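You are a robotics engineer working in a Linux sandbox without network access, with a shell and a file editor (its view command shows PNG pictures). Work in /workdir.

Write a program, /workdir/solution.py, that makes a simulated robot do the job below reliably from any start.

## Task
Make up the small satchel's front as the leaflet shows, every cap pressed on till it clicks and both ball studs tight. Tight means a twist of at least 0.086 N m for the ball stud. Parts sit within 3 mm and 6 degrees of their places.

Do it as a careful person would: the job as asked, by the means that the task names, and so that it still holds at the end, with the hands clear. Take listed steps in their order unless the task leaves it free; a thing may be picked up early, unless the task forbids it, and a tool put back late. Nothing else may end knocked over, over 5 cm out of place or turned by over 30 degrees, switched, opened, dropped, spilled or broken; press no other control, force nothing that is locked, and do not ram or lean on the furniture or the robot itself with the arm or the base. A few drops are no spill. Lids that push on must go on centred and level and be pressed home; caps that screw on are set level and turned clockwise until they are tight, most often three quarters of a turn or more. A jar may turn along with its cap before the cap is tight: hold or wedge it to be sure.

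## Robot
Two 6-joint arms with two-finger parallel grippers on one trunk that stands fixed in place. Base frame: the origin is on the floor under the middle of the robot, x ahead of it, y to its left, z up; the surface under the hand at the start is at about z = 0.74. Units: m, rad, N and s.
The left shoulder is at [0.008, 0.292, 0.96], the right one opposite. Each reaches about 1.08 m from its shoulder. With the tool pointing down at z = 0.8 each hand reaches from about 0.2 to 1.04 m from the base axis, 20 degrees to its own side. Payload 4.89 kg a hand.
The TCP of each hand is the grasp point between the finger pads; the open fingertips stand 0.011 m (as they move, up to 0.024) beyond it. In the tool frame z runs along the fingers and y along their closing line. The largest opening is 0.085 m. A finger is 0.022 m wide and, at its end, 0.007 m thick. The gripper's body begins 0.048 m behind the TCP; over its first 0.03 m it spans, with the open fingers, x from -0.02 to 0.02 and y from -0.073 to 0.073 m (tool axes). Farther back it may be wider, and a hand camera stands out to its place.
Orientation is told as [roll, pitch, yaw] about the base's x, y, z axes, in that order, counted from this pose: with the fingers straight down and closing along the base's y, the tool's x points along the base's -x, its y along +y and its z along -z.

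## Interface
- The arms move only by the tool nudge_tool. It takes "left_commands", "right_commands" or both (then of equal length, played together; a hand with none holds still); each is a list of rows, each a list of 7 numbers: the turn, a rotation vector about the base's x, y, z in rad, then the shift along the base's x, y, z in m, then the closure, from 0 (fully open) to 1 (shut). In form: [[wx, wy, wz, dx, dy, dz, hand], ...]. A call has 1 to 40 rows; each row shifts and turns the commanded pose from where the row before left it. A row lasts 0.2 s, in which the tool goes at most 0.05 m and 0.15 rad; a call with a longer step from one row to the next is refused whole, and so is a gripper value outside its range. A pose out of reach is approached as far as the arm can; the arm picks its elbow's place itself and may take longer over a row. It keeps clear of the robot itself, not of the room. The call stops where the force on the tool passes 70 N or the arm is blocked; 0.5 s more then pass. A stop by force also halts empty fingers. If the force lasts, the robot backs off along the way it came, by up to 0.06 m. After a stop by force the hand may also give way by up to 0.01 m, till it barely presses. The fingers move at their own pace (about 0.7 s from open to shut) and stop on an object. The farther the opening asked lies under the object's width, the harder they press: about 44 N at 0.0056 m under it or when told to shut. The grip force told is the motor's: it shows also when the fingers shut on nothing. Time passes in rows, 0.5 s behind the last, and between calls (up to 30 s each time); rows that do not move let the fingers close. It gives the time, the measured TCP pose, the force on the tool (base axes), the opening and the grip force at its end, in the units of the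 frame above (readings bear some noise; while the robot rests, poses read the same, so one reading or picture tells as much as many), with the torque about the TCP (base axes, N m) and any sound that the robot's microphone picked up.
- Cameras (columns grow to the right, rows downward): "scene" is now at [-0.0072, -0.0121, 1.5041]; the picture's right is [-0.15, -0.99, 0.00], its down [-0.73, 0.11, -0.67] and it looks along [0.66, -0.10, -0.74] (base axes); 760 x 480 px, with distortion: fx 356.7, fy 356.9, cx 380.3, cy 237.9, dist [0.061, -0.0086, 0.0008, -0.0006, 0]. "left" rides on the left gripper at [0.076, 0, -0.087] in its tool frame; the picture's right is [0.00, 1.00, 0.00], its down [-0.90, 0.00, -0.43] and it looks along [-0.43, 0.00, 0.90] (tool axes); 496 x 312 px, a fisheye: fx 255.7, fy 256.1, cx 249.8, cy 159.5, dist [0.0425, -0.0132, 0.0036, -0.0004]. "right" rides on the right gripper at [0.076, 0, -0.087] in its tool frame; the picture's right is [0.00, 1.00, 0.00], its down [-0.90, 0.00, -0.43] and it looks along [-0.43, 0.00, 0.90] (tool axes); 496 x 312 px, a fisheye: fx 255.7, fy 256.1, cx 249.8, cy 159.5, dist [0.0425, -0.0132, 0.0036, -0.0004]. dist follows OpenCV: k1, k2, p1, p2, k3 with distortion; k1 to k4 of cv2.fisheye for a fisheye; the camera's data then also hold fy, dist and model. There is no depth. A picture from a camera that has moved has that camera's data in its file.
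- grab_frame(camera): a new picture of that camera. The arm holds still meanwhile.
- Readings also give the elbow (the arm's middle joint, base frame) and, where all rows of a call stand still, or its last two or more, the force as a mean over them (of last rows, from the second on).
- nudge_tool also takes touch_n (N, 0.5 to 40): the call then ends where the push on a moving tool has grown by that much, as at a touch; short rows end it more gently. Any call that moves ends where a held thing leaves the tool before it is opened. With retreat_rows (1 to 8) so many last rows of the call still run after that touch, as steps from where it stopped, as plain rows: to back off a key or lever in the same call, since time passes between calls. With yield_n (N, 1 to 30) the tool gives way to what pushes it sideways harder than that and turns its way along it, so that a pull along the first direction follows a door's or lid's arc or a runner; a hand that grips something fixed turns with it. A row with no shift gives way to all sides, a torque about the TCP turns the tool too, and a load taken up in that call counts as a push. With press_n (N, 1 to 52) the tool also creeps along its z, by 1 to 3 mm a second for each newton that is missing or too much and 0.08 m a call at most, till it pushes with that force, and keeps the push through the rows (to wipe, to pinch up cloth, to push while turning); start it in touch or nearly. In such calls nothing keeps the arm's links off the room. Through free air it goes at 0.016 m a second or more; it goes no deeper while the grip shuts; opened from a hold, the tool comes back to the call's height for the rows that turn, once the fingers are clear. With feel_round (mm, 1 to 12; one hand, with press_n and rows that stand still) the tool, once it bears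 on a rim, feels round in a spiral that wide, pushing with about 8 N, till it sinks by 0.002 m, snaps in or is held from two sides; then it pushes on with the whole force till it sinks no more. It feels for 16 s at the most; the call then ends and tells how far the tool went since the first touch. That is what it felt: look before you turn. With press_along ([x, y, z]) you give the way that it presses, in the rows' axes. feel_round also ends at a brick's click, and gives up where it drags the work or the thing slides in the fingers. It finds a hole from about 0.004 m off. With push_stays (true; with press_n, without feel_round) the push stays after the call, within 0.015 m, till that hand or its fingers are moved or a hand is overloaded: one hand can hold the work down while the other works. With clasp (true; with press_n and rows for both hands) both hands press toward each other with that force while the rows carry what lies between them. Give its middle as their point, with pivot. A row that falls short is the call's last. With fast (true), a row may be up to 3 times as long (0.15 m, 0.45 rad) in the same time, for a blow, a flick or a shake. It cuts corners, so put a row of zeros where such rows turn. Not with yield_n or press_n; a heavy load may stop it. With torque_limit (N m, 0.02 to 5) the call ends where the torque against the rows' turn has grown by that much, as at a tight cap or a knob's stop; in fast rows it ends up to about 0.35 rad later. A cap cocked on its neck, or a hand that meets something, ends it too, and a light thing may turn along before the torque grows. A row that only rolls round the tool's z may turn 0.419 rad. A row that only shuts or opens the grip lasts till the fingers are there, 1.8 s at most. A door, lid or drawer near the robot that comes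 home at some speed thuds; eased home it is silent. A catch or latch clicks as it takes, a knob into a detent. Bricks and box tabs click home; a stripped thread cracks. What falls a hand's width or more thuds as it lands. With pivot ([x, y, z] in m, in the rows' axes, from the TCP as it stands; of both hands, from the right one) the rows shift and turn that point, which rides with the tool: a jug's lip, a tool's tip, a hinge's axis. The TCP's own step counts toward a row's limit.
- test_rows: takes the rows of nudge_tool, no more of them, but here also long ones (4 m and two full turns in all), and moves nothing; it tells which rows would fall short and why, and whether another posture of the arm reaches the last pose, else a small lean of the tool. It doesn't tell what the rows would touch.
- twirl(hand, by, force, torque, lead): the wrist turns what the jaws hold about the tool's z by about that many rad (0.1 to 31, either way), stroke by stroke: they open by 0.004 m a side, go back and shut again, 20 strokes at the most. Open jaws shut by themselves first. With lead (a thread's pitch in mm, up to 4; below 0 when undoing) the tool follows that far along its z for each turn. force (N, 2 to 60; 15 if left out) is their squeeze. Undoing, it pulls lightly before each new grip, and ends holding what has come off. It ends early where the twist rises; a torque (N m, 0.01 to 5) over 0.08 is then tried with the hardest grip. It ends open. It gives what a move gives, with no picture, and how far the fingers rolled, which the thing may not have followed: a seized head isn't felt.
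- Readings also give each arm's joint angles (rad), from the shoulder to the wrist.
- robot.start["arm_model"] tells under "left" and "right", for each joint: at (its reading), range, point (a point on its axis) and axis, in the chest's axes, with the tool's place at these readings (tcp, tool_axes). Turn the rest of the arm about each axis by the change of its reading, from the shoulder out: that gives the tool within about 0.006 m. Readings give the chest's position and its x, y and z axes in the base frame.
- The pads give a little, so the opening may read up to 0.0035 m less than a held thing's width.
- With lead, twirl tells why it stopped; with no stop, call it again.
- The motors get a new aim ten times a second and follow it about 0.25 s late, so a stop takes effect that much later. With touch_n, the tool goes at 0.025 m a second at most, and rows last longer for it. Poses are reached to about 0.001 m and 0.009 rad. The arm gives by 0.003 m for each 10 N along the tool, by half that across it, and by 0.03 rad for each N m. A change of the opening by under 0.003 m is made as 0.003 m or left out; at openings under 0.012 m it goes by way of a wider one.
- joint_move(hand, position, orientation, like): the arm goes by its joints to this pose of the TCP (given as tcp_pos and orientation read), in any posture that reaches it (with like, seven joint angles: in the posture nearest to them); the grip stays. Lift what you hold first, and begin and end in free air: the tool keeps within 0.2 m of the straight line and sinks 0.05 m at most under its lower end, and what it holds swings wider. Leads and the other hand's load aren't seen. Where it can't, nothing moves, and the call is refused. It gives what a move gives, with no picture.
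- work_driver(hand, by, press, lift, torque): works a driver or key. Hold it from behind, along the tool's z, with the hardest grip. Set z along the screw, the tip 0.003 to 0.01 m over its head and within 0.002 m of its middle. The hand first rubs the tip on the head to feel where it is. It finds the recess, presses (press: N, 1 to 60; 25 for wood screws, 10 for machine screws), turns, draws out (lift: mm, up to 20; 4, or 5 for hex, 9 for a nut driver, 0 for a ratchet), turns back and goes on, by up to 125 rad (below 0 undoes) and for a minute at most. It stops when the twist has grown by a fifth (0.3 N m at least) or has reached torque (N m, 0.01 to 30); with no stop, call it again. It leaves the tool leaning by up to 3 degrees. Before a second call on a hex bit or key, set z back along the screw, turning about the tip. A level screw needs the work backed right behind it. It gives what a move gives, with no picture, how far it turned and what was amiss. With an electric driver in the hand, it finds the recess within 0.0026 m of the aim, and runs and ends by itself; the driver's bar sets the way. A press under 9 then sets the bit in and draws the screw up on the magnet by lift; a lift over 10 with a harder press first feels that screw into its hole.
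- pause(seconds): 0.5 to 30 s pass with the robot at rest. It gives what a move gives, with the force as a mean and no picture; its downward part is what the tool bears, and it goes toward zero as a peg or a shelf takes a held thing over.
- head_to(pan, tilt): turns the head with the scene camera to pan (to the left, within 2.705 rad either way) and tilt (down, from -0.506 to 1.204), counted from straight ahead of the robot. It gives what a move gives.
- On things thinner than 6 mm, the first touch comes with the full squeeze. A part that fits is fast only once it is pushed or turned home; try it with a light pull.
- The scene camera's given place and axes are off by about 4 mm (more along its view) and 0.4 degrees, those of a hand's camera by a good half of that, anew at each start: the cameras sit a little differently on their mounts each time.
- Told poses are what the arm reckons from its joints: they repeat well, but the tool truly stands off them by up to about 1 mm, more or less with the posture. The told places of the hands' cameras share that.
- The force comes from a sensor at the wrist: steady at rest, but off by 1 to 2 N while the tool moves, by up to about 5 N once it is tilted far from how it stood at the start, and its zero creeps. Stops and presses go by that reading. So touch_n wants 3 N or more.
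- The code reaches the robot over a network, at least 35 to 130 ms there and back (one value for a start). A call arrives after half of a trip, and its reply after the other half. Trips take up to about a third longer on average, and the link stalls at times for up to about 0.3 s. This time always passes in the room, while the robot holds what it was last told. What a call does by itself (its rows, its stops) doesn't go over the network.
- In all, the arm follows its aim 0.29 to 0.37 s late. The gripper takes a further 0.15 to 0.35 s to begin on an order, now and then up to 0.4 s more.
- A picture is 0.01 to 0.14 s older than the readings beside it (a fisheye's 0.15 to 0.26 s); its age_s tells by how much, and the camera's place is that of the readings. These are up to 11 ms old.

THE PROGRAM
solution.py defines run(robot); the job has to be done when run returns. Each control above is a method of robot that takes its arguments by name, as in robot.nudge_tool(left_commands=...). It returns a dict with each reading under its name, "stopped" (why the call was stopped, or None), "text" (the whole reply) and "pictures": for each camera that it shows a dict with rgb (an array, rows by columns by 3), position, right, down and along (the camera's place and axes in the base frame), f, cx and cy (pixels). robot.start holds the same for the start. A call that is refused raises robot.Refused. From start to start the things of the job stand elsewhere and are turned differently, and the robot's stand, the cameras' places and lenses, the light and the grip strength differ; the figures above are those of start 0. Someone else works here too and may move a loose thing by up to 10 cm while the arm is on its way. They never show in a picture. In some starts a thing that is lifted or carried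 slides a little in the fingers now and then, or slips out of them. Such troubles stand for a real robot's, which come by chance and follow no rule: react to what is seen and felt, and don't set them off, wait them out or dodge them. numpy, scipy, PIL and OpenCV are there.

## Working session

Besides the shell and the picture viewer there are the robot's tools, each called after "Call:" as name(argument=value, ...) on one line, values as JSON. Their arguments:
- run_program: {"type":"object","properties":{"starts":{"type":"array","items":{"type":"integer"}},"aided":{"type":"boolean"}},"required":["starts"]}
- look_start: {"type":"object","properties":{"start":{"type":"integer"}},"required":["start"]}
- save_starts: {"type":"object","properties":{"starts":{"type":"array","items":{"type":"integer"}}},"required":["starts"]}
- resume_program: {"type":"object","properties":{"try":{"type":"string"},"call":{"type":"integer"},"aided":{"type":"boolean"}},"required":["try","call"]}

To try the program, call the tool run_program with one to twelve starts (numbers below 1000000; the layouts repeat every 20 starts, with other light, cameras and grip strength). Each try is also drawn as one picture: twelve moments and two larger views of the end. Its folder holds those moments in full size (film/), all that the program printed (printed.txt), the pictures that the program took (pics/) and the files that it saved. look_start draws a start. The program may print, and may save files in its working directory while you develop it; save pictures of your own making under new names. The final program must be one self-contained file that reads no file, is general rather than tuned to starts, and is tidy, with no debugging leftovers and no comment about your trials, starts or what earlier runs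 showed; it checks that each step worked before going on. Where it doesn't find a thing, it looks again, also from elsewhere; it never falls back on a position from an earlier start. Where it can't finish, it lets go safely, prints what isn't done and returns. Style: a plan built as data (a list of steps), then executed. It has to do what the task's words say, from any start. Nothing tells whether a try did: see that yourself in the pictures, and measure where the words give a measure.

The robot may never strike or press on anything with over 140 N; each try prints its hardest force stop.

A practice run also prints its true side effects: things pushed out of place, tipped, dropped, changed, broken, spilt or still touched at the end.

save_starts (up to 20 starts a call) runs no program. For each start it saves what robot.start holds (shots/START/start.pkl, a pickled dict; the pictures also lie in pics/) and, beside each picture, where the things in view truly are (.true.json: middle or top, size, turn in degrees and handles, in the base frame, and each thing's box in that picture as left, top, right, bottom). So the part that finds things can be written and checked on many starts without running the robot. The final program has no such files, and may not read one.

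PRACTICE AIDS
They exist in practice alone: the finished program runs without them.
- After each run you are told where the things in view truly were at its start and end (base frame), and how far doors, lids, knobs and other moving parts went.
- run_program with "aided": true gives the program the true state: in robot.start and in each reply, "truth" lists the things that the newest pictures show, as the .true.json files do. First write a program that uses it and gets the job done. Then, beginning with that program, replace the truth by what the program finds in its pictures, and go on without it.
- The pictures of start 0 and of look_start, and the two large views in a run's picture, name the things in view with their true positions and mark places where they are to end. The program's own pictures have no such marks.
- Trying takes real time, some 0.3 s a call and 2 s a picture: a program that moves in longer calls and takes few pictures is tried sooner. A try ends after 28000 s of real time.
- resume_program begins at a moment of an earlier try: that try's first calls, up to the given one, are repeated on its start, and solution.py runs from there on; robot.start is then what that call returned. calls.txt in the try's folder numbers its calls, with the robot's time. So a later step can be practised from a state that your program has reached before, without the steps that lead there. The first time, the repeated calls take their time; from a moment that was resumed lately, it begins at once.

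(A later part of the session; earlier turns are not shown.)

```bash
cd /workdir; cat dev/p7_*.py
```

```text
# ---------------------------------------------------------------- choosing grasps and ways

OPENING, RELEASE = 10 * MM, 6 * MM  # how much wider than a part the fingers open to take it and to let it go
YAWS = np.radians(np.arange(0, 360, 15))
LEANS = (-45, -38, -30, -15, 15, 30, 38, 45, 52, 60, 68, 75)  # degrees; below 0 the camera is underneath

# Where plates are pinched: the point on the face, the yaw of the closing line from the plate's y, and the width.
PLATE_PINCHES = {
    FLAP: [((x, 0), 0, 56.2) for x in (0, -35, 35, -70, 70)],
    POCKET: [((x, 0), 0, 54.2) for x in (0, -35, 35, -70, 70)],
    BADGE: [((0, 1), np.pi / 2, 54.2)],
    STRAP: [((0, y), np.pi / 2, 19.0) for y in (2, -24, 26, -40, 48)],
    TAB: [((0, 5.5), np.pi / 2, 20.0)],
}


@dataclass
class Grasp:
    pose: np.ndarray  # of the hand, in the part's frame
    width: float
    lean: float
    cost: float


@dataclass
class Move:
    """A hand takes a thing to a goal: its seat if the move is final, else a free spot."""

    hand: Hand
    thing: Thing
    grasp: Grasp
    goal: np.ndarray
    cost: float
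    final: bool = False


@dataclass
class Drag:
    """A hand sets its shut fingertips on a thing, at this pose, and draws it along."""

    hand: Hand
    thing: Thing
    pose: np.ndarray
    way: np.ndarray
    cost: float


def cheapest(options):
    return min((option for option in options if option and option.cost < np.inf),
               key=lambda option: option.cost, default=None)


def grasps_of(thing):
    """The ways to take a thing as it lies, the best first; lengths are given in mm."""
    shape, tilt, grasps = thing.shape, thing.resting_tilt, []
    spin = np.arctan2(-thing.pose[2, 1], -thing.pose[2, 0]) if tilt == 90 else 0
    axes = level((0, 0, 0), spin) @ leaning(-tilt)

    def add(cost, pinch, yaw, width, bite, lean=0.0, shift=0.0):
        """The fingertips reach bite past the pinch, which lies shift off the middle of the pads."""
        pose = (frame(np.array(pinch) * MM) @ axes @ level((0, 0, 0), yaw) @ leaning(lean)
                @ frame((-shift * MM, 0, finger_reach(width * MM) - bite * MM)))
        grasps.append(Grasp(pose, width * MM, lean, cost + abs(lean) / 10))

    def add_leaning(cost, pinch, yaw, width, bite, depth):
        """Grasps whose lowest corner is depth under the pinch."""
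        for shift in (0, -6, 6):
            add(cost + abs(shift) / 6, pinch, yaw, width, min(depth, bite + 1), 0, shift)
        for lean in LEANS:
            inset = min(11, (depth - bite * np.cos(np.radians(lean))) / np.sin(np.radians(abs(lean))))
            add(cost, pinch, yaw, width, bite, lean, np.sign(lean) * (11 - inset))

    if isinstance(shape, Plate):
        for (x, y), yaw, width in PLATE_PINCHES[shape]:
            for turn in (yaw, yaw + np.pi):
                if tilt == 0:
                    for cost, bite in enumerate((4.6, 3.4)):
                        add(cost + np.hypot(x, y) / 30, (x, y, 0), turn, width, bite)
                else:
                    add_leaning(np.hypot(x, y) / 30, (x, y, -2), turn, width, 1, 1.4)
    elif tilt == 0:
        top, bites = {STUD: (18.2, (15.7, 7)), CONCHO: (4, (5, 3.4))}.get(shape, (4, (2.8, 2)))
        for yaw in YAWS:
            for lean in (0, -12, 12, -20, 20, -28, 28, -36, 36):
                for cost, bite in enumerate(bites):
                    add(2 * cost, (0, 0, top), yaw, 2 * shape.radius / MM, bite, lean, 5 * np.sign(lean))
    elif tilt == 180:
        for yaw in YAWS:
            add_leaning(0, (0, 0, 2.1), yaw, 2 * shape.radius / MM, 2.4, shape.height / MM - 2.8)
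    else:
        pinch, bite = (18.2, 5) if shape is STUD else (2.1, 3)
        for turn in (0, np.pi):
            add_leaning(0, (0, 0, pinch), turn, 2 * shape.radius / MM, bite, shape.radius / MM - 1.1)
            add_leaning(1, (0, 0, shape.height / 2 / MM), turn + np.pi / 2, shape.height / MM, 3.5, shape.radius / MM - 1.1)
    return sorted(grasps, key=lambda grasp: grasp.cost)


def releases(thing, grasp, spot, seat_yaw, may_stay):
    """(cost, pose) goals at which to let a thing go over a spot: nearer to the right way up, or as it lay if it may stay so."""
    shape, held, goals = thing.shape, inverse(grasp.pose), []
    righted = max(0.05, min(shape.tipping, np.radians(thing.resting_tilt) - 1))
    for lean in {round(-np.degrees(np.arctan2(held[0, 2], held[2, 2])), 1), grasp.lean, *LEANS}:
        part = Thing(shape, leaning(lean) @ held)
        tilt = tilt_of(part.pose)
        if abs(lean) < 80 and tilt < righted and part.points[:, 2].max() < 0.04 or may_stay and lean == grasp.lean:
            lowest = min(part.floor, carry(leaning(lean), hand_points(round(grasp.width, 3)))[:, 2].min())
            pose = shifted(part.pose, -np.r_[part.middle[:2], lowest])
            for yaw in YAWS:
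                goal = level(spot, yaw) @ pose
                askew = abs(wrap(yaw_of(goal) - seat_yaw)) * isinstance(shape, Plate)
                goals.append((10 + 10 * tilt + 250 * (part.floor - lowest) + 2 * askew, goal))
    return sorted(goals, key=lambda goal: goal[0])


def best_move(space, hands, thing, grasps, goals_for):
    """The cheapest way for one hand to take the thing to one of the (cost, pose) goals for its grasp, or None."""
    move, bound = None, np.inf
    for grasp in grasps:
        for extra, hand in enumerate(hands):
            start = grasp.cost + 0.5 * extra
            if start < bound:
                start += space.rate(hand, thing.pose @ grasp.pose, grasp.width + OPENING)
            for cost, goal in goals_for(grasp) if start < bound else ():
                if start + cost < bound:
                    cost += start + space.rate(hand, lifted(goal, 2 * MM) @ grasp.pose, grasp.width + RELEASE)
                    if cost < bound:
                        move, bound = Move(hand, thing, grasp, goal, cost), cost
    return move


def next_move(room, hands, thing, seat):
    """The move that takes the thing to its seat, or else to a free spot where it comes to lie better."""
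    space, shape, grasps, seat = Space(room, thing), thing.shape, grasps_of(thing), room.satchel @ seat
    if thing.resting_tilt == 0:
        seats = [(0, seat @ level((0, 0, 0), yaw)) for yaw in (YAWS if isinstance(shape, Turned) else [0])]
        fitting = [grasp for grasp in grasps if shape is not STUD or grasp.lean == 0]
        move = best_move(space, hands, thing, fitting, lambda grasp: seats)
        if move:
            move.final = True
            return move
    spot = room.free_spot(thing)
    elsewhere = norm(thing.middle - spot) > 0.06
    return best_move(space, hands, thing, grasps, lambda grasp: releases(thing, grasp, spot, yaw_of(seat), elsewhere))


def best_drag(space, hands, thing, top, ways, heading):
    """The cheapest way to draw a thing by its top along one of the ways, or None."""
    drags = []
    for yaw in heading + YAWS[::3]:
        for lean, shift in ((0, 0), (0, 5), (0, -5), (8, -8), (-8, 8), (0, 10), (0, -10)):
            pose = level(top, yaw) @ leaning(lean) @ frame((-shift * MM, 0, finger_reach(0)))
            for hand in hands:
                cost = space.rate(hand, lifted(pose, 1.5 * MM), 0) + abs(shift) / 3 + 0.5 * (hand is not hands[0])
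                drags += [Drag(hand, thing, pose, way, cost) for way in ways if cost < np.inf]
    for drag in sorted(drags, key=lambda drag: drag.cost):
        steps = np.linspace(UP * 1.5 * MM, drag.way + UP * 1.5 * MM, 2 + int(norm(drag.way) / 0.01))
        if thing.shape is SATCHEL or all(space.cost(drag.hand, shifted(drag.pose, step), 0) < np.inf for step in steps):
            return drag
    return None


def drag_free(room, hands, thing):
    """The shortest drag that brings a part to where the fingers have room around it, or None."""
    space, heading, floor = Space(room, thing), yaw_of(room.satchel), thing.floor
    body = carry(thing.pose, thing.shape.spots(thing.pose)[0][1])
    body[:, 2] = np.maximum(body[:, 2] - 2.5 * MM, floor + 1.5 * MM)
    clear = body[space.heights.at(body) < body[:, 2]]
    top = thing.middle + UP * (thing.shape.radius if thing.resting_tilt == 90 else thing.shape.height / 2)
    slant = np.radians(thing.resting_tilt) - tilt_of(thing.pose)
    flat = Thing(thing.shape, thing.turned(slant * unit(np.cross(UP, thing.pose[:3, 2]))))
    grasps = [grasp for grasp in grasps_of(flat) if grasp.lean == 0]
    for length in (0.02, 0.04, 0.06, 0.09, 0.12, 0.16):
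        ways = []
        for way in (length * level((0, 0, 0), heading + yaw)[:3, 0] for yaw in YAWS):
            path = clear + np.linspace(0, way, 2 + int(length / 0.004))[:, None]
            under = space.heights.at(body + way).max()
            end = shifted(flat.pose, way + UP * (under - flat.floor))
            if (np.all(space.heights.at(path) < path[..., 2]) and -0.012 < under - floor < 0.003 and end[0, 3] > 0.38
                    and any(space.rate(hand, end @ grasp.pose, grasp.width + 2 * OPENING) < 1.5
                            for grasp in grasps for hand in hands)):
                ways.append(way)
        drag = ways and best_drag(space, hands, thing, top, ways, heading)
        if drag:
            return drag
    return None


def drag_satchel(room, hands, thing):
    """The drag that takes the satchel a little away from a part that lies under its handle or against its side."""
    place = carry(inverse(room.satchel), thing.middle)[:2] / SATCHEL.box[1, :2]
    axis = np.argmax(abs(place))
    way = room.satchel_home - room.satchel[:3, 3] - 0.038 * np.sign(place[axis]) * room.satchel[:3, axis]
    if not 1 < abs(place[axis]) < 1.6 or norm(way) < 0.01:
        return None
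    satchel = Thing(SATCHEL, room.satchel)
    return best_drag(Space(room), hands, satchel, room.satchel[:3, 3], [way * (1, 1, 0)], yaw_of(room.satchel))


def viewpoints(space, hand, point, height, count):
    """Poses from which the hand's camera sees a point from different sides, and their cost."""
    options = []
    for yaw in np.arange(-8, 9) * 0.3:
        for ahead, higher in ((0.01, 0), (0.05, 0), (0.09, 0), (0.01, 0.03), (-0.04, 0.03), (0.01, 0.06)):
            pose = level(point, yaw) @ frame((-ahead, 0, height + higher))
            options.append((space.rate(hand, pose, FULL_GAP, 0.02) + 20 * (abs(ahead - 0.01) + higher)
                            + 3 * space.hides(point, (pose @ CAMERA_MOUNT)[:3, 3]), pose))
    chosen, total = [], 0.0
    for cost, pose in sorted(options, key=lambda option: option[0]):
        if len(chosen) < count and cost < np.inf and all(abs(yaw_of(pose) - yaw_of(other)) > 0.85 for other in chosen):
            chosen.append(pose)
            total += cost
    return sorted(chosen, key=yaw_of), total + 10 * (count - len(chosen))


def way_to(space, hand, goal, load):
    """Poses that lead up and across, in clear air, to a place over the goal."""
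    gap = max(hand.gap, FULL_GAP * (1 - hand.closure))
    for by_middle in (False, True):
        for height in (0.80, 0.82, 0.84, 0.86, 0.88, 0.91, 0.95, 1.0):
            first, last = (lifted(pose, max(0, height - pose[2, 3])) for pose in (hand.pose, goal))
            middle = np.array([0.52, 0.12 * hand.outward, max(height, 0.90)])
            corners = [first, *(level(middle, yaw_of(pose)) for pose in (first, last) if by_middle), last]
            path = [pose for start, end in zip(corners, corners[1:]) for pose in glide(start, end, 0.015, 0.15)]
            if all(space.cost(hand, pose, gap, 0.015, load) < np.inf for pose in path):
                return corners
    raise Trouble(f'the {hand.side} hand has no clear way')
```

```bash
cd /workdir; cat dev/p8_*.py
```

```text
# ---------------------------------------------------------------- the job

LAY, PRESS, SCREW = 'lay', 'press', 'screw'


@dataclass(frozen=True)
class Step:
    shape: Shape
    place: tuple  # of the part's origin in the satchel's frame, in mm
    action: str

    @property
    def seat(self):
        return frame(np.array(self.place) * MM)

    def __str__(self):
        return f'{self.action} the {self.shape.name} at {self.place[:2]} mm'


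# The leaflet's steps, in its order.
PLAN = [
    Step(FLAP, (0, 42.1, 4), LAY),
    Step(POCKET, (0, -40.1, 4), LAY),
    *[Step(RIVET_CAP, (x, -44.1, 4), PRESS) for x in (-89.2, 89.2)],
    Step(BADGE, (0, 44.5, 8), LAY),
    Step(NOSE_CAP, (0, 27, 8), PRESS),
    *[Step(EYE_CAP, (x, 50, 8), PRESS) for x in (-15, 15)],
    *[Step(STRAP, (x, -2, 8), LAY) for x in (-54.1, 54.1)],
    *[Step(TAB, (x, 48.1, 8), LAY) for x in (-89.2, 89.2)],
    *[Step(RIVET_CAP, (x, 48.1, 8), PRESS) for x in (-89.2, -54.1, 54.1, 89.2)],
    *[Step(CONCHO, (x, -44.1, 8), LAY) for x in (-54.1, 54.1)],
    *[Step(STUD, (x, -44.1, 12), SCREW) for x in (-54.1, 54.1)],
]
PART_COUNTS = Counter(step.shape for step in PLAN)
TIGHTENING_TORQUE, TIGHT_ENOUGH = 0.16, 0.10
TRIES = 16


def is_tight(stopped):
    """Whether a twirl ended at the torque asked for, or with the fingers slipping at one that is enough."""
    slipping = re.search(r'at about ([0-9.]+) N m', stopped or '')
    return float(slipping[1]) >= TIGHT_ENOUGH if slipping else 'twist' in (stopped or '')


class Job:
    def __init__(self, robot):
        self.robot, self.room = robot, Room()
        self.hands = [Hand(robot, 'left'), Hand(robot, 'right')]  # the one at work comes first
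        self.load = None  # the part in the hand at work, with its pose in the hand's frame
        self.plan_in_hand = None  # the move for which that part was taken
        self.lost_at = None  # where the hand was when something went wrong

    @property
    def hand(self):
        return self.hands[0]

    # ------------------------------------------------------------ getting about

    def parking(self, hand):
        return level((0.42, 0.42, 1.0) if hand.side == 'left' else (0.36, min(self.room.wall + 0.22, -0.35), 1.0))

    def travel(self, goal):
        hand = self.hand
        load = self.load.points[::3] if self.load else np.zeros((0, 3))
        try:
            corners = way_to(Space(self.room), hand, goal, load)
            hand.move(*corners)
            if corners[-1][2, 3] > goal[2, 3] + MM:
                hand.move(goal)
        except Trouble as trouble:
            if not isinstance(trouble, Slip):
                self.room.failures.append((hand.side, goal))
            raise

    def use(self, hand):
        if hand is not self.hand:
            self.travel(self.parking(self.hand))
            self.hands.reverse()

    def go_over(self, poses, gap, without):
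        """Brings the handier hand just over the easiest of these poses, at this opening; gives that pose."""
        space = Space(self.room, without)
        hand, pose = min(((hand, pose) for hand in self.hands for pose in poses), key=lambda option:
                         space.rate(option[0], lifted(option[1], 2 * MM), gap) + 3 * (option[0] is not self.hand))
        self.use(hand)
        hand.ask_gap(gap)
        self.travel(lifted(pose, 0.012))
        hand.settle(lifted(pose, 0.012))
        return pose

    # ------------------------------------------------------------ looking

    def look(self):
        picture = self.hand.look()
        picture.screens += [(self.room.satchel, box) for box in SATCHEL_BOXES]
        return picture

    def views_of(self, point, height, count, hands):
        """Poses for looking at a point, for the one of the hands that sees it best; that hand takes over."""
        space = Space(self.room)
        options = [(*viewpoints(space, hand, point, height, count), hand) for hand in hands]
        poses, _, hand = min(options, key=lambda option: option[1] + 0.5 * (option[2] is not self.hand)
                             + 2 * norm(point - option[2].base))
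        if poses:
            self.use(hand)
        return poses[::-1] if yaw_of(self.hand.pose) > 0 else poses

    def pictures_of(self, point, height, count):
        pictures = []
        for pose in self.views_of(point, height, count, [self.hand] if self.load else self.hands):
            if not self.load:
                self.hand.ask_gap(FULL_GAP)
            self.travel(pose)
            pictures.append(self.look())
        return pictures

    def overview(self):
        """A view from the head that shows the satchel, and the satchel's rough pose."""
        for pan in (None, 0.0, 0.4, -0.4):
            if pan is not None:
                self.robot.head_to(pan=pan, tilt=0.85)
            data = self.robot.grab_frame(camera='scene')['pictures']['scene']
            view = TopView([Picture(data, white_balance([data['rgb']]))], (0.7, 0), (0.42, 0.72), 3 * MM)
            satchel = find_satchel(view)
            if satchel is not None:
                return view, satchel
        raise GiveUp('the satchel is not to be seen')

    def calibrate(self, hand):
        snapshots = []
        for pose in self.views_of(self.room.satchel[:3, 3], 0.10, 3, [hand]):
            self.travel(pose)
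            snapshots.append(hand.snapshot())
        satchel = None
        if snapshots:
            hand.gains = white_balance([data['rgb'] for data in snapshots])
            pictures = [hand.develop(data) for data in snapshots]
            satchel = find_satchel(TopView(pictures, self.room.satchel[:3, 3], 0.22))
        if satchel is None:
            raise Trouble(f'the {hand.side} camera does not show the satchel')
        self.room.satchel = hand.calibrate(pictures, satchel)

    def survey(self):
        """Finds the satchel, the fixtures around it and the parts on the boards; sets up both hands' cameras."""
        room = self.room
        room.wall = find_wall(Picture(self.robot.start['pictures']['scene']))
        for hand in self.hands:
            hand.move(lifted(hand.pose, max(0, 0.95 - hand.pose[2, 3])), self.parking(hand))
        overview, satchel = self.overview()
        room.leaflet, room.boards, room.loose = find_leaflet(overview.pictures[0], satchel[:3, 3]), [], []
        room.overview, room.satchel = overview, satchel
        for hand in list(self.hands):
            self.calibrate(hand)
            board = find_board(overview, room.satchel, hand.outward)
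            centre = room.satchel[:3, 3] + (0, 0.29 * hand.outward, BOARD - FACE) if board is None else board.mean(0)
            view = TopView(self.pictures_of(centre, 0.17, 3), centre, 0.23)
            if view.pictures:
                room.boards += [board for board in [find_board(view, room.satchel, hand.outward)] if board is not None]
                room.leaflet = fit(LEAFLET, room.leaflet, view.pictures, [8, 8, 0, 0, 0, 15], FAR).pose
                room.note(room.laid_out(view))
        room.note_stands()
        room.satchel_home = room.satchel[:3, 3]
        return True

    def check_satchel(self, pictures):
        """Renews the satchel's pose from pictures; tells whether it is where it was."""
        result = fit(SATCHEL, self.room.satchel, pictures, [2, 2, 0.3, 0, 0, 10])
        if result.share > 0.3:
            self.room.satchel = lifted(result.pose, FACE - result.pose[2, 3])
        return result.share > 0.3

    def refind_satchel(self):
        self.travel(self.parking(self.hand))
        rough = self.room.satchel = self.overview()[1]
        pictures = self.pictures_of(rough[:3, 3], 0.13, 2)
        if pictures:
            self.room.satchel = fit(SATCHEL, rough, pictures, [8, 8, 0, 0, 0, 40], (14, 11, *FAR)).pose

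    def inspect(self, thing):
        """Looks closely where a part is taken to lie, and notes what is seen there in its stead."""
        reach, room = thing.shape.reach, self.room
        pictures = self.pictures_of(thing.middle, 0.07 + reach / 2, 3)
        if pictures:
            room.forget(thing)
            found = room.strays(TopView(pictures, thing.middle, 0.065 + reach), SURE)
            for seen in found:
                seen.inspected = True
            room.note(found)

    def search(self, shape, start):
        """Looks over the table, ever farther from a place, till one more part of this shape is found."""
        room, count = self.room, len(self.room.loose_of(shape))
        places = lattice((0.42, room.wall + 0.14, BOARD), (0.86, 0.45, BOARD), 0.22)
        for place in [np.r_[start[:2], BOARD], *sorted(places, key=lambda place: norm(place - start))]:
            pictures = self.pictures_of(place, 0.17, 3)
            for thing in room.strays(TopView(pictures, place, 0.23), FAINT)[:3] if pictures else ():
                self.inspect(thing)
                if len(room.loose_of(shape)) > count:
                    return

    def locate(self, shape):
        """Makes sure that a part of this shape is at hand; one that was just lost is sought first."""
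        room = self.room
        for thing in room.loose_of(shape):
            if shape is STUD and not thing.inspected:
                self.inspect(thing)
        if shape in room.missing and self.lost_at is not None:
            self.search(shape, self.lost_at)
        self.lost_at = None
        if not room.loose_of(shape):
            self.search(shape, room.satchel[:3, 3])
        if not room.loose_of(shape):
            raise GiveUp(f'no {shape.name} is to be found')

    # ------------------------------------------------------------ handling a part

    def pick(self, move):
        hand, thing, grasp, shape = move.hand, move.thing, move.grasp, move.thing.shape
        self.use(hand)
        hand.ask_gap(grasp.width + OPENING)
        self.travel(lifted(thing.pose @ grasp.pose, 0.025))
        self.room.forget(thing)
        seen = judged(shape, thing.pose, [self.look()], [3, 3, 0.5, 0, 0, 0 if is_round(shape, thing.pose) else 40], FAR)
        if seen.score < FAIR:
            self.room.failures.append((hand.side, hand.pose))
            raise Trouble(f'the {shape.name} is not where it was')
        goal = seen.pose @ grasp.pose
        hand.move(lifted(goal, 0.012))
        hand.settle(lifted(goal, 0.012), 0.8 * MM)
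        reached = hand.feel(goal) < 1.8 * MM or hand.feel(goal, 6) < 1.8 * MM
        if reached:
            hand.set_gap(max(0, grasp.width - (6 if isinstance(shape, Turned) else 4.5) * MM))
        if not (reached and hand.holds and -3.5 * MM < hand.gap - grasp.width < 1.5 * MM):
            self.room.failures.append((hand.side, goal))
            raise Trouble(f'the fingers did not get round the {shape.name}')
        self.load, self.plan_in_hand = Thing(shape, inverse(hand.pose) @ seen.pose), move
        hand.move(lifted(hand.pose, 0.014), step=0.007)

    def check_load(self):
        """Looks how the part sits in the fingers; gives the picture, with the part as a screen."""
        hand, load = self.hand, self.load
        picture = self.look()
        spread = np.array([2, 2, 0.4, 10, 10, 20] if isinstance(load.shape, Plate) else [2, 2, 0.3, 0, 0, 0])
        seen = judged(load.shape, hand.pose @ load.pose, [picture], spread)
        slid = judged(load.shape, hand.pose @ load.pose, [picture], 3 * spread, (14, 11, *FAR))
        seen = slid if slid.score > seen.score + 0.08 else seen
        if not hand.holds or seen.score < FAINT:
            raise Trouble(f'the {load.shape.name} is not in the fingers as it was')
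        load.pose = inverse(hand.pose) @ seen.pose
        picture.screens.append((seen.pose, load.shape.box + [[-MM], [MM]]))
        return picture

    def let_go(self, rise=0.03):
        self.load = None
        self.hand.set_gap(self.hand.gap + RELEASE)
        self.hand.move(lifted(self.hand.pose, rise), step=0.015)

    def set_down(self, goal):
        """Lets the part in the hand go on the table, and looks how it comes to lie."""
        hand, part, pose = self.hand, Thing(self.load.shape, goal), goal @ inverse(self.load.pose)
        self.travel(lifted(pose, 0.015))
        hand.feel(lifted(pose, -4 * MM), step=4 * MM)
        self.load, self.lost_at = None, part.middle
        hand.set_gap(FULL_GAP)
        hand.move(hand.pose @ frame(0.04 * UP))
        self.room.loose.append(part)
        self.inspect(part)

    def drag(self, drag):
        hand, thing = drag.hand, drag.thing
        self.use(hand)
        hand.ask_gap(0)
        self.travel(lifted(drag.pose, 0.02))
        self.room.failures.append((hand.side, drag.pose))
        hand.feel(lifted(drag.pose, -0.008))
        hand.play(hand.still(6) + hand.rows([shifted(hand.pose, drag.way)], 5 * MM), press_n=15)
        hand.move(lifted(hand.pose, 0.03))
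        if thing.shape is SATCHEL:
            self.refind_satchel()
        else:
            thing.pose, self.lost_at = shifted(thing.pose, drag.way), thing.middle
            self.inspect(thing)

    def free_hand(self):
        """Puts down or lets go of whatever a mishap has left in the fingers."""
        hand, move = self.hand, self.plan_in_hand
        if self.load and hand.holds:
            space, spot = Space(self.room), self.room.free_spot(None)
            goals = releases(move.thing, move.grasp, spot, yaw_of(self.room.satchel), True)
            self.set_down(min(goals, key=lambda goal: goal[0] + space.rate(
                hand, lifted(goal[1], 2 * MM) @ move.grasp.pose, move.grasp.width))[1])
        elif self.lost_at is not None and hand.closure > 0:
            self.let_go(max(0.01, 0.84 - hand.pose[2, 3]))

    # ------------------------------------------------------------ fitting a part

    def put_on(self, step, seat):
        """Lowers the part in the hand over its posts, to its seat in the satchel's frame."""
        hand, room, misses = self.hand, self.room, 0
        hover, slack = {LAY: (0.020, 3.5 * MM), PRESS: (0.011, 4 * MM), SCREW: (0.013, 7 * MM)}[step.action]
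        for _ in range(6):
            start = lifted(room.satchel @ seat, hover) @ inverse(self.load.pose)
            if norm(difference(start, hand.pose)[:2]) > 0.01:
                self.travel(start)
            else:
                hand.move(start, step=0.01)
            if not self.check_satchel([self.check_load()]):
                self.refind_satchel()
                continue
            goal = room.satchel @ seat @ inverse(self.load.pose)
            error = difference(lifted(goal, hover), hand.pose)
            if norm(error[:2]) > 2.5 * MM or norm(error[3:]) > 0.04:
                continue
            hand.settle(lifted(goal, hover), turn=0.005 if isinstance(step.shape, Plate) else 0.012)
            if any(hand.feel(lifted(goal, -MM), force) < slack + MM for force in (4, 7)):
                self.load = None  # it is on its posts now, and mustn't be lifted after a mishap
                return
            misses += 1
            if misses == 3:
                break
        raise Trouble(f'the {step.shape.name} does not go over its posts')

    def push(self, force):
        self.hand.feel(lifted(self.hand.pose, -0.014), force, 1.2 * MM)

    def fit_part(self, step, move):
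        """Takes a part to its seat, and there begins to fasten it while it is still held."""
        hand = move.hand
        self.pick(move)
        hand.heard_snap = False
        self.put_on(step, inverse(self.room.satchel) @ move.goal)
        if step.action == PRESS and abs(move.grasp.lean) < 15:
            self.push(15)
        if step.action == SCREW:
            hand.play([[0, 0, -0.2, 0, 0, 0, hand.closure]] * 8, press_n=5)
        self.let_go()
        self.room.loose.append(Thing(step.shape, self.room.satchel @ step.seat))

    def press_home(self, part):
        """Presses a cap that sits on its post with the shut fingertips, unless it has clicked already."""
        if any(hand.heard_snap for hand in self.hands):
            return
        top = carry(part.pose, UP * (part.shape.height + finger_reach(0)))
        pose = self.go_over([level(top, yaw) for yaw in YAWS], 0, part)
        self.hand.feel(pose)
        self.push(22)
        self.hand.ask_gap(0.03)
        self.hand.move(lifted(pose, 0.025), step=0.015)
        if not self.hand.heard_snap:
            raise Trouble(f'the {part.shape.name} did not click')

    def screw_tight(self, step, part):
        """Turns a stud that sits on its post till it has twice met the tightening torque."""
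        gap, met = 2 * STUD.radius + 8 * MM, 0
        home = level((self.room.satchel @ step.seat)[:3, 3] + UP * (finger_reach(gap) + 1.5 * MM), 0.5)
        pose = lifted(self.go_over([home], gap, part), 5 * MM)
        hand = self.hand
        for _ in range(10):
            hand.move(pose)
            hand.settle(pose)
            met += is_tight(hand.note(self.robot.twirl(hand=hand.side, by=12, force=20, torque=TIGHTENING_TORQUE, lead=0.8)))
            hand.ask_gap(gap)
            if met == 2:
                break
            pose = lifted(home, max(0, hand.pose[2, 3] - home[2, 3]))
        hand.move(lifted(hand.pose, 0.03), step=0.015)
        if met < 2:
            raise Trouble('the ball stud does not get tight')

    def lies_on_seat(self, step, thing, rise):
        error = difference(thing.pose, self.room.satchel @ step.seat)
        turn = norm(error[3:]) if isinstance(step.shape, Plate) else tilt_of(thing.pose)
        return norm(error[:2]) < 3 * MM and -3 * MM < error[2] < rise and turn < 0.1

    def confirm(self, step):
        """Looks whether the part lies on its seat."""
        picture = self.look()
        self.check_satchel([picture])
        spread = [2, 2, 1, 15, 15, 40] if isinstance(step.shape, Plate) else [2, 2, 1, 0, 0, 0]
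        seen = judged(step.shape, self.room.satchel @ step.seat, [picture], spread)
        if seen.score < FAIR or not self.lies_on_seat(step, seen, 2.5 * MM):
            raise Trouble(f'the {step.shape.name} is not seen on its seat')

    # ------------------------------------------------------------ doing a step

    def choose(self, step):
        """What to do next to bring a part to the step's seat; a part that has been astray goes first."""
        room, hands, things = self.room, self.hands, self.room.loose_of(step.shape)
        for group in ([thing for thing in things if thing.inspected], [thing for thing in things if not thing.inspected]):
            choice = (cheapest(next_move(room, hands, thing, step.seat) for thing in group)
                      or cheapest(drag_free(room, hands, thing) for thing in group)
                      or cheapest(drag_satchel(room, hands, thing) for thing in group))
            if choice:
                return choice
        raise GiveUp(f'no {step.shape.name} lies where a hand can take it')

    def seated(self, step):
        """The loose part that already sits on the step's posts, or None."""
        rise = (7 if step.action == SCREW else 2.5) * MM
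        return next((thing for thing in self.room.loose_of(step.shape) if self.lies_on_seat(step, thing, rise)), None)

    def attempt(self, step):
        """Brings a part one move nearer to its place; tells whether that finished the step."""
        self.free_hand()
        self.locate(step.shape)
        if not self.seated(step):
            choice = self.choose(step)
            if isinstance(choice, Drag):
                self.drag(choice)
                return False
            if not choice.final:
                self.pick(choice)
                self.set_down(choice.goal)
                return False
            self.fit_part(step, choice)
        part = self.seated(step)
        try:
            if step.action == PRESS:
                self.press_home(part)
            if step.action == SCREW:
                self.screw_tight(step, part)
            if not part.inspected:
                self.confirm(step)
        finally:
            self.room.forget(part)
        self.room.fitted.append((step.shape, step.seat))
        return True

    def persist(self, what, attempt):
        """Repeats an attempt till it tells that it is done."""
        for _ in range(TRIES):
            try:
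                if attempt():
                    return
            except (Trouble, self.robot.Refused) as trouble:
                print(f'{trouble}; trying again')
                self.lost_at = self.hand.pose[:3, 3]
        raise GiveUp(f'could not {what}')

    def do(self, step):
        for hand in self.hands:
            hand.heard_snap = False
        self.persist(step, lambda: self.attempt(step))

    def clear_hands(self):
        if self.room.satchel is not None:
            for action in (self.free_hand, lambda: self.travel(self.parking(self.hand))):
                with suppress(Trouble, GiveUp, self.robot.Refused):
                    action()


def run(robot):
    job, steps = Job(robot), list(PLAN)
    try:
        job.persist('survey the table', job.survey)
        while steps:
            job.do(steps[0])
            steps.pop(0)
    except GiveUp as reason:
        print(f'Stopped: {reason}. Not done: ' + '; '.join(map(str, steps)))
    job.clear_hands()
```

```bash
cd /workdir; cat dev/debug.py dev/lib.py dev/t4.py dev/t7.py dev/build.sh dev/ed.py
```

```text
# ================================================================ DEV ONLY
import pickle, time, traceback, io, os
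np.set_printoptions(precision=2, suppress=True, linewidth=220)
RESUME = None
_log = open('log.txt', 'w'); _S = dict(calls=0, t=0.0, pics=0, depth=0, shots=[])
def LOG(*a):
    print('[%4d %6.1f p%d]' % (_S['calls'], _S['t'], _S['pics']), ' ' * _S['depth'], *a, file=_log, flush=True)
_SHAPES = {s.name: s for s in (*PART_COUNTS, SATCHEL, LEAFLET)}
class _Spy:
    def __init__(self, robot):
        self._r = robot; self.start = robot.start; self.Refused = robot.Refused
    def __getattr__(self, name):
        f = getattr(self._r, name)
        def call(**k):
            r = f(**k); _S['calls'] += 1; _S['t'] = r.get('time', _S['t'])
            if name == 'grab_frame':
                _S['pics'] += 1
            if 'truth' in r: _S['truth'] = r['truth']
            heard = [l for l in r.get('text', '').splitlines() if l.startswith('heard')]
            st = r.get('stopped')
            if heard or (st and 'as much as was asked' not in st) or name == 'twirl':
                LOG('   >', name, heard, (st or '')[:150], {q: r[q] for q in ('fingers rolled', 'strokes') if q in r})
            _S['last'] = r if name != 'grab_frame' else _S.get('last')
            return r
        return call
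def _pack(o, memo):
    if isinstance(o, Shape): return ('#shape', o.name)
    if isinstance(o, _Spy): return ('#robot',)
    if isinstance(o, (list, tuple)): return type(o)(_pack(x, memo) for x in o)
    if type(o).__name__ in globals() and hasattr(o, '__dict__') and type(o).__module__ == Job.__module__:
        return ('#obj', type(o).__name__, {k: _pack(v, memo) for k, v in o.__dict__.items()})
    return o
def _unpack(o, robot):
    if isinstance(o, tuple) and o and isinstance(o[0], str) and o[0].startswith('#'):
        if o[0] == '#shape': return _SHAPES[o[1]]
        if o[0] == '#robot': return robot
        r = object.__new__(globals()[o[1]]); r.__dict__.update({k: _unpack(v, robot) for k, v in o[2].items()}); return r
    if isinstance(o, (list, tuple)): return type(o)(_unpack(x, robot) for x in o)
    return o
def _dump(o, name): pickle.dump(_pack(o, {}), open(name, 'wb'))
def _load(name, robot=None): return _unpack(pickle.load(open(name, 'rb')), robot)
def P6(T): return '(%.1f %.1f %.1f y%.1f t%.1f)' % (*(T[:3, 3] * 1e3), np.degrees(yaw_of(T)), np.degrees(tilt_of(T)))
def _show(x):
    if isinstance(x, np.ndarray): return P6(x) if x.shape == (4, 4) else str(x * 1e3) if x.size <= 6 else 'arr'
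    if isinstance(x, Thing): return '%s%s s%.2f' % (x.shape.name, P6(x.pose), x.score)
    if isinstance(x, Move): return 'Move %s %s c%.1f hand%s -> %s %s' % (x.hand.side, _show(x.thing), x.cost, P6(x.thing.pose @ x.grasp.pose), P6(x.goal @ x.grasp.pose), 'final' if x.final else 'STAGE lean %.0f part%s' % (x.grasp.lean, P6(x.goal)))
    if isinstance(x, Drag): return 'Drag %s %s c%.1f hand%s way %s' % (x.hand.side, _show(x.thing), x.cost, P6(x.pose), x.way * 1e3)
    if isinstance(x, Hand): return x.side
    if isinstance(x, Fit): return 'Fit%s sh%.2f' % (P6(x.pose), x.share)
    if isinstance(x, Shape): return x.name
    if isinstance(x, (float, np.floating)): return '%.4g' % x
    if isinstance(x, (Step, str, bool, int, np.bool_)) or x is None: return str(x)
    return type(x).__name__
def _trace(cls, name, after=None, before=True):
    f = getattr(cls, name, None)
    if f is None: return
    def g(self, *a, **k):
        if before: LOG(name, *map(_show, a))
        _S['depth'] += 1
        try: r = f(self, *a, **k)
        except Exception as e:
            _S['depth'] -= 1; LOG('!!', name, type(e).__name__, e); raise
        _S['depth'] -= 1
        if after: LOG('=' + name, after(self, r, *a))
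        return r
    setattr(cls, name, g)
def _force(h): return 'F%s' % np.array(_S['last'].get(h.side + '_contact_force'))
for _n in ('pick', 'put_on', 'set_down', 'press_home', 'screw_tight', 'confirm', 'search', 'refind_satchel', 'inspect', 'drag'): _trace(Job, _n)
_trace(Job, 'choose', lambda s, r, *a: _show(r) + ' cpu %.0f' % time.process_time(), False)
_trace(Job, 'calibrate', lambda s, r, h: '%s mount %s rise %.1f sat %s' % (h.side, difference(h.mount, CAMERA_MOUNT) * 1e3, h.rise * 1e3, P6(s.room.satchel)), False)
_trace(Job, 'check_load', lambda s, r: 'gap %.1f grip %.0f load %s' % (s.hand.gap * 1e3, s.hand.grip, P6(s.load.pose)), False)
_trace(Job, 'check_satchel', lambda s, r, *a: '%s %s' % (r, P6(s.room.satchel)), False)
_trace(Room, 'laid_out', lambda s, r, *a: ''.join('\n          ' + _show(t) for t in r), False)
def _truths(v):
    T = _S.get('truth') or []; T = T['things'] if isinstance(T, dict) else T
    return ''.join('\n            true %s %s' % (t['name'], np.array(t['centre']) * 1e3) for t in T if t['name'] == _S.get('shape'))
_trace(Room, 'strays', lambda s, r, v, *a: 'cpu %.0f' % time.process_time() + ''.join('\n          ' + _show(t) for t in r[:4]) + _truths(v), False)
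_trace(Hand, 'feel', lambda s, r, g, *a: '%.1f xy %s %s %s' % (r * 1e3, (s.pose[:2, 3] - g[:2, 3]) * 1e3, _force(s), a), False)
_trace(Hand, 'set_gap', lambda s, r, g: 'asked %.1f gap %.1f grip %.0f %s' % (g * 1e3, s.gap * 1e3, s.grip, _force(s)), False)
_judged = judged
def judged(shape, pose, pictures, *a, **k):
    import sys
    r = _judged(shape, pose, pictures, *a, **k)
    who = sys._getframe(1).f_code.co_name
    if who in ('pick', 'check_load', 'confirm'):
        LOG('judged in', who, _show(r), 'col %.2f' % colour_match(shape, r.pose, pictures), 'd', difference(r.pose, pose) * 1e3)
    return r
_develop = Hand.develop
def _develop2(self, data):
    p = _develop(self, data)
    _S['shots'].append(dict(n=_S['pics'], call=_S['calls'], side=self.side, data=data, gains=self.gains, pose=p.pose, hand=p.hand, gap=self.gap, truth=_S.get('truth')))
    return p
Hand.develop = _develop2
def _save(job, name):
    ov = job.room.overview; ov.cache = {}
    job.room.overview = None; _dump(job, name); job.room.overview = ov
    if not os.path.exists('overview.pkl'): _dump(ov, 'overview.pkl')
_do = Job.do
def _do2(self, step):
    k = PLAN.index(step); _S['shape'] = step.shape.name; LOG('======', k, step, 'cpu %.0f real %.0f' % (time.process_time(), time.time() - _S['t0']))
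    _save(self, 'job%02d.pkl' % k)
    return _do(self, step)
Job.do = _do2
_choose = Job.choose
def _choose2(self, step):
    if any(t.inspected for t in self.room.loose_of(step.shape)): _save(self, 'choose%04d.pkl' % _S['calls'])
    return _choose(self, step)
Job.choose = _choose2
_run = run
def run(robot):
    spy = _Spy(robot); _S['t0'] = t0 = time.time()
    try:
        if RESUME:
            folder, k = RESUME
            def ready(self):
                self.__dict__.update(_load('%s/job%02d.pkl' % (folder, k), spy).__dict__); self.room.overview = _load(folder + '/overview.pkl')
                self.room.failures = list(self.room.failures); return True
            Job.survey = ready
            Job.do = lambda self, step: _do2(self, step) if PLAN.index(step) >= k else None
        _run(spy)
    except Exception:
        LOG(traceback.format_exc()); print(traceback.format_exc()[-600:])
    finally:
        LOG('END cpu %.0f real %.0f' % (time.process_time(), time.time() - t0))
        pickle.dump(_S['shots'], open('shots.pkl', 'wb'))
import pickle, glob, os, sys, json, time
for _f in sorted(glob.glob('/workdir/dev/p[0-9]_*.py')):
    exec(compile(open(_f).read(), _f, 'exec'))
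np.set_printoptions(precision=2, suppress=True, linewidth=200)
def overlay(pic, items, scale=3, box=None):
    im = cv2.resize((np.clip(pic.rgb[:, :, ::-1],0,1) * 255).astype(np.uint8), None, fx=scale, fy=scale, interpolation=cv2.INTER_CUBIC)
    allp = []
    for shape, T in items:
        pts, n, found, off, w = match_edges(pic, shape, inverse(pic.pose) @ T, 1.5)
        for (u, v), o, ww in zip(pic.project(carry(T, pts)), off, w):
            c = (0, 255, 0) if ww > 0.4 and abs(o) < 0.7 else (255, 0, 255)
            cv2.circle(im, (int(round((u + .5) * scale - .5)), int(round((v + .5) * scale - .5))), 0 if scale < 5 else 1, c, -1)
            allp.append((u, v))
    if box is not None:
        cu, cv_ = (np.mean(allp, 0) if len(box) == 2 else box[2:]) if (allp or len(box) > 2) else (248, 156)
        im = cv2.getRectSubPix(im, (box[0] * scale, box[1] * scale), (float(int(cu * scale)) + .5, float(int(cv_ * scale)) + .5))
    return im
def grid(ims, cols):
    h = max(i.shape[0] for i in ims); w = max(i.shape[1] for i in ims)
    ims = [cv2.copyMakeBorder(i, 0, h - i.shape[0], 0, w - i.shape[1], cv2.BORDER_CONSTANT) for i in ims]
    while len(ims) % cols: ims.append(np.zeros_like(ims[0]))
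    return np.vstack([np.hstack(ims[i:i + cols]) for i in range(0, len(ims), cols)])
def shots(run):
    S=pickle.load(open(glob.glob('/workdir/runs/%s*/shots.pkl'%run)[0],'rb')); out={}
    for s in S:
        p=Picture(s['data'],s['gains']); p.pose=s['pose']; p.hand=s['hand']; p.screens=[(p.hand,b) for b in hand_boxes(s['gap'])]; p.info=s; out[s['n']]=p
    return out
def raw(p,scale=2): return cv2.resize(p.info['data']['rgb'][:,:,::-1],None,fx=scale,fy=scale,interpolation=cv2.INTER_CUBIC)
_d=open('/workdir/dev/debug.py').read()
class _Spy: pass
_SHAPES = {s.name: s for s in (*PART_COUNTS, SATCHEL, LEAFLET)}
exec(_d[_d.index('def _pack'):_d.index('def _trace')])
def job_at(run,k):
    f=glob.glob('/workdir/runs/%s*/'%run)[0]; j=_load(f+'job%02d.pkl'%k); j.room.overview=_load(f+'overview.pkl'); return j
exec(open('/workdir/dev/lib.py').read())
class R: pass
def offline(f):
    D=pickle.load(open(f+'/survey.pkl','rb')); T=D['truth']; T=T['things'] if isinstance(T,dict) else T
    r=R(); r.start=pickle.load(open('shots/%d/start.pkl'%(int(f[-2:])%20),'rb')); job=Job(r); room=job.room
    r.grab_frame=lambda camera: dict(pictures=dict(scene=D['scene'])); room.wall=find_wall(Picture(r.start['pictures']['scene']))
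    room.overview,room.satchel=job.overview(); room.leaflet=find_leaflet(room.overview.pictures[0],room.satchel[:3,3])
    print(f,'wall %.3f'%room.wall,end='')
    for h in job.hands:
        h.gap=0.085; vs=D['views'][h.side+'_satchel']; h.gains=white_balance([v['data']['rgb'] for v in vs]); P=[h.develop(v['data']) for v in vs]
        room.satchel=h.calibrate(P,find_satchel(TopView(P,room.satchel[:3,3],0.22)))
        P=[h.develop(v['data']) for v in D['views'][h.side+'_board']]
        for p in P: p.screens+=[(room.satchel,b) for b in SATCHEL_BOXES]
        view=TopView(P,P[0].hand[:3,3]+(0.01,0,0),0.23); t0=time.time(); room.boards.append(find_board(view,room.satchel,h.outward))
        room.leaflet=fit(LEAFLET,room.leaflet,P,[8,8,0,0,0,15],FAR).pose; room.note(room.laid_out(view)); print('  %s %.1fs'%(h.side,time.time()-t0),len(room.loose),end='')
    room.note_stands(); room.satchel_home=room.satchel[:3,3]; print(' missing',{k.name:v for k,v in room.missing.items()},'spot',room.free_spot(None)[:2]*1e3)
    def rep(shapes):
      for s in shapes:
        print('    %s:'%s.name[:6],' '.join('%.2f/%.0f%s@%.0f'%(t.score,min([norm(t.middle-x['centre']) for x in T if x['name']==s.name]+[.099])*1e3,'L' if tilt_of(t.pose)>1 else '',t.floor*1e3-700) for t in room.loose_of(s)),end='')
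    rep([FLAP,POCKET,BADGE,TAB,STRAP,STUD]); print(); rep([RIVET_CAP,EYE_CAP,NOSE_CAP,CONCHO])
    P=[h.develop(v['data']) for v in D['views']['right_studs']]; t0=time.time()
    for t in room.loose_of(STUD):
        room.forget(t); room.note(room.strays(TopView(P,t.middle,0.065+STUD.reach),SURE))
    rep([STUD]); print(' %.1fs'%(time.time()-t0))
    return job
if __name__=='__main__':
  for f in sys.argv[1:]:
    job=offline(f); room=job.room
    room.overview.cache={}; _dump(room,'dev/room%s.pkl'%f[-2:])
# offline planner test
exec(open('/workdir/dev/lib.py').read())
class R: pass
def make(n):
    r=R(); r.start=pickle.load(open('shots/%d/start.pkl'%(n%20),'rb')); job=Job(r); job.room=_load('dev/room%d.pkl'%n)
    return job
def brief(m):
    if isinstance(m,Drag): return 'DRAG %s %s way %s'%(m.thing.shape.name,m.hand.side[0],np.round(m.way[:2]*1e3))
    P=m.thing.pose@m.grasp.pose; G=m.goal@m.grasp.pose
    return '%s%s %s c%.1f l%.0f y%.0f>%.0f%s'%(m.thing.shape.name.split()[0][:4],{0:'',90:'S',180:'D'}[m.thing.resting_tilt],m.hand.side[0],m.cost,m.grasp.lean,np.degrees(yaw_of(P)),np.degrees(yaw_of(G)),'' if m.final else ' STAGE(t%.0f part %.0f drop %.0f)'%(np.degrees(tilt_of(G)),np.degrees(tilt_of(m.goal)),(Thing(m.thing.shape,m.goal).floor-TABLE)*1e3))
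def play(job,step):
    room=job.room; out=[]
    for k in range(6):
        try: m=job.choose(step)
        except GiveUp as e: out.append('FAIL %s'%step.shape.name); break
        out.append(brief(m))
        if m.hand is not job.hand: job.hands.reverse()
        if isinstance(m,Drag):
            if m.thing.shape is SATCHEL: room.satchel=shifted(room.satchel,m.way)
            else: m.thing.pose=shifted(m.thing.pose,m.way)
            continue
        room.forget(m.thing)
        if m.final: break
        t=Thing(step.shape,m.goal); tilt=0 if tilt_of(t.pose)<1.3 and (isinstance(t.shape,Plate) or tilt_of(t.pose)<1.0) else t.resting_tilt
        t.pose=t.turned((np.radians(tilt)-tilt_of(t.pose))*unit(np.cross(UP,t.pose[:3,2]))); t.pose=lifted(t.pose,TABLE-t.floor); t.inspected=True
        room.loose.append(t)
    return out
if __name__=='__main__':
  for n in map(int,sys.argv[1:]):
    job=make(n); room=job.room; out=[]; t00=time.time()
    for step in PLAN:
        out+=[o for o in play(job,step) if 'STAGE' in o or 'FAIL' in o or 'DRAG' in o or float(o.split(' c')[1].split()[0])>4]
        room.fitted.append((step.shape,step.seat))
    print(n,'%.0fs'%(time.time()-t00),' | '.join(out),flush=True)
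#!/bin/bash
# build.sh [clean | FOLDER STEP]
cd /workdir
if [ "$1" = clean ]; then cat dev/p[0-9]_*.py > solution.py; else cat dev/p[0-9]_*.py dev/debug.py > solution.py; fi
if [ -n "$2" ]; then sed -i "s|^RESUME = None|RESUME = ('/workdir/runs/$1', $2)|" solution.py; fi
python3 -c "import ast;ast.parse(open('/workdir/solution.py').read())"
def sub(f,a,b):
    import glob
    f=glob.glob('/workdir/dev/%s*.py'%f)[0]; s=open(f).read(); assert s.count(a)==1,(f,a,s.count(a)); open(f,'w').write(s.replace(a,b))
def between(f,a,b,new):
    import glob
    f=glob.glob('/workdir/dev/%s*.py'%f)[0]; s=open(f).read(); i=s.index(a); j=s.index(b,i) if b else len(s); open(f,'w').write(s[:i]+new+s[j:])
```

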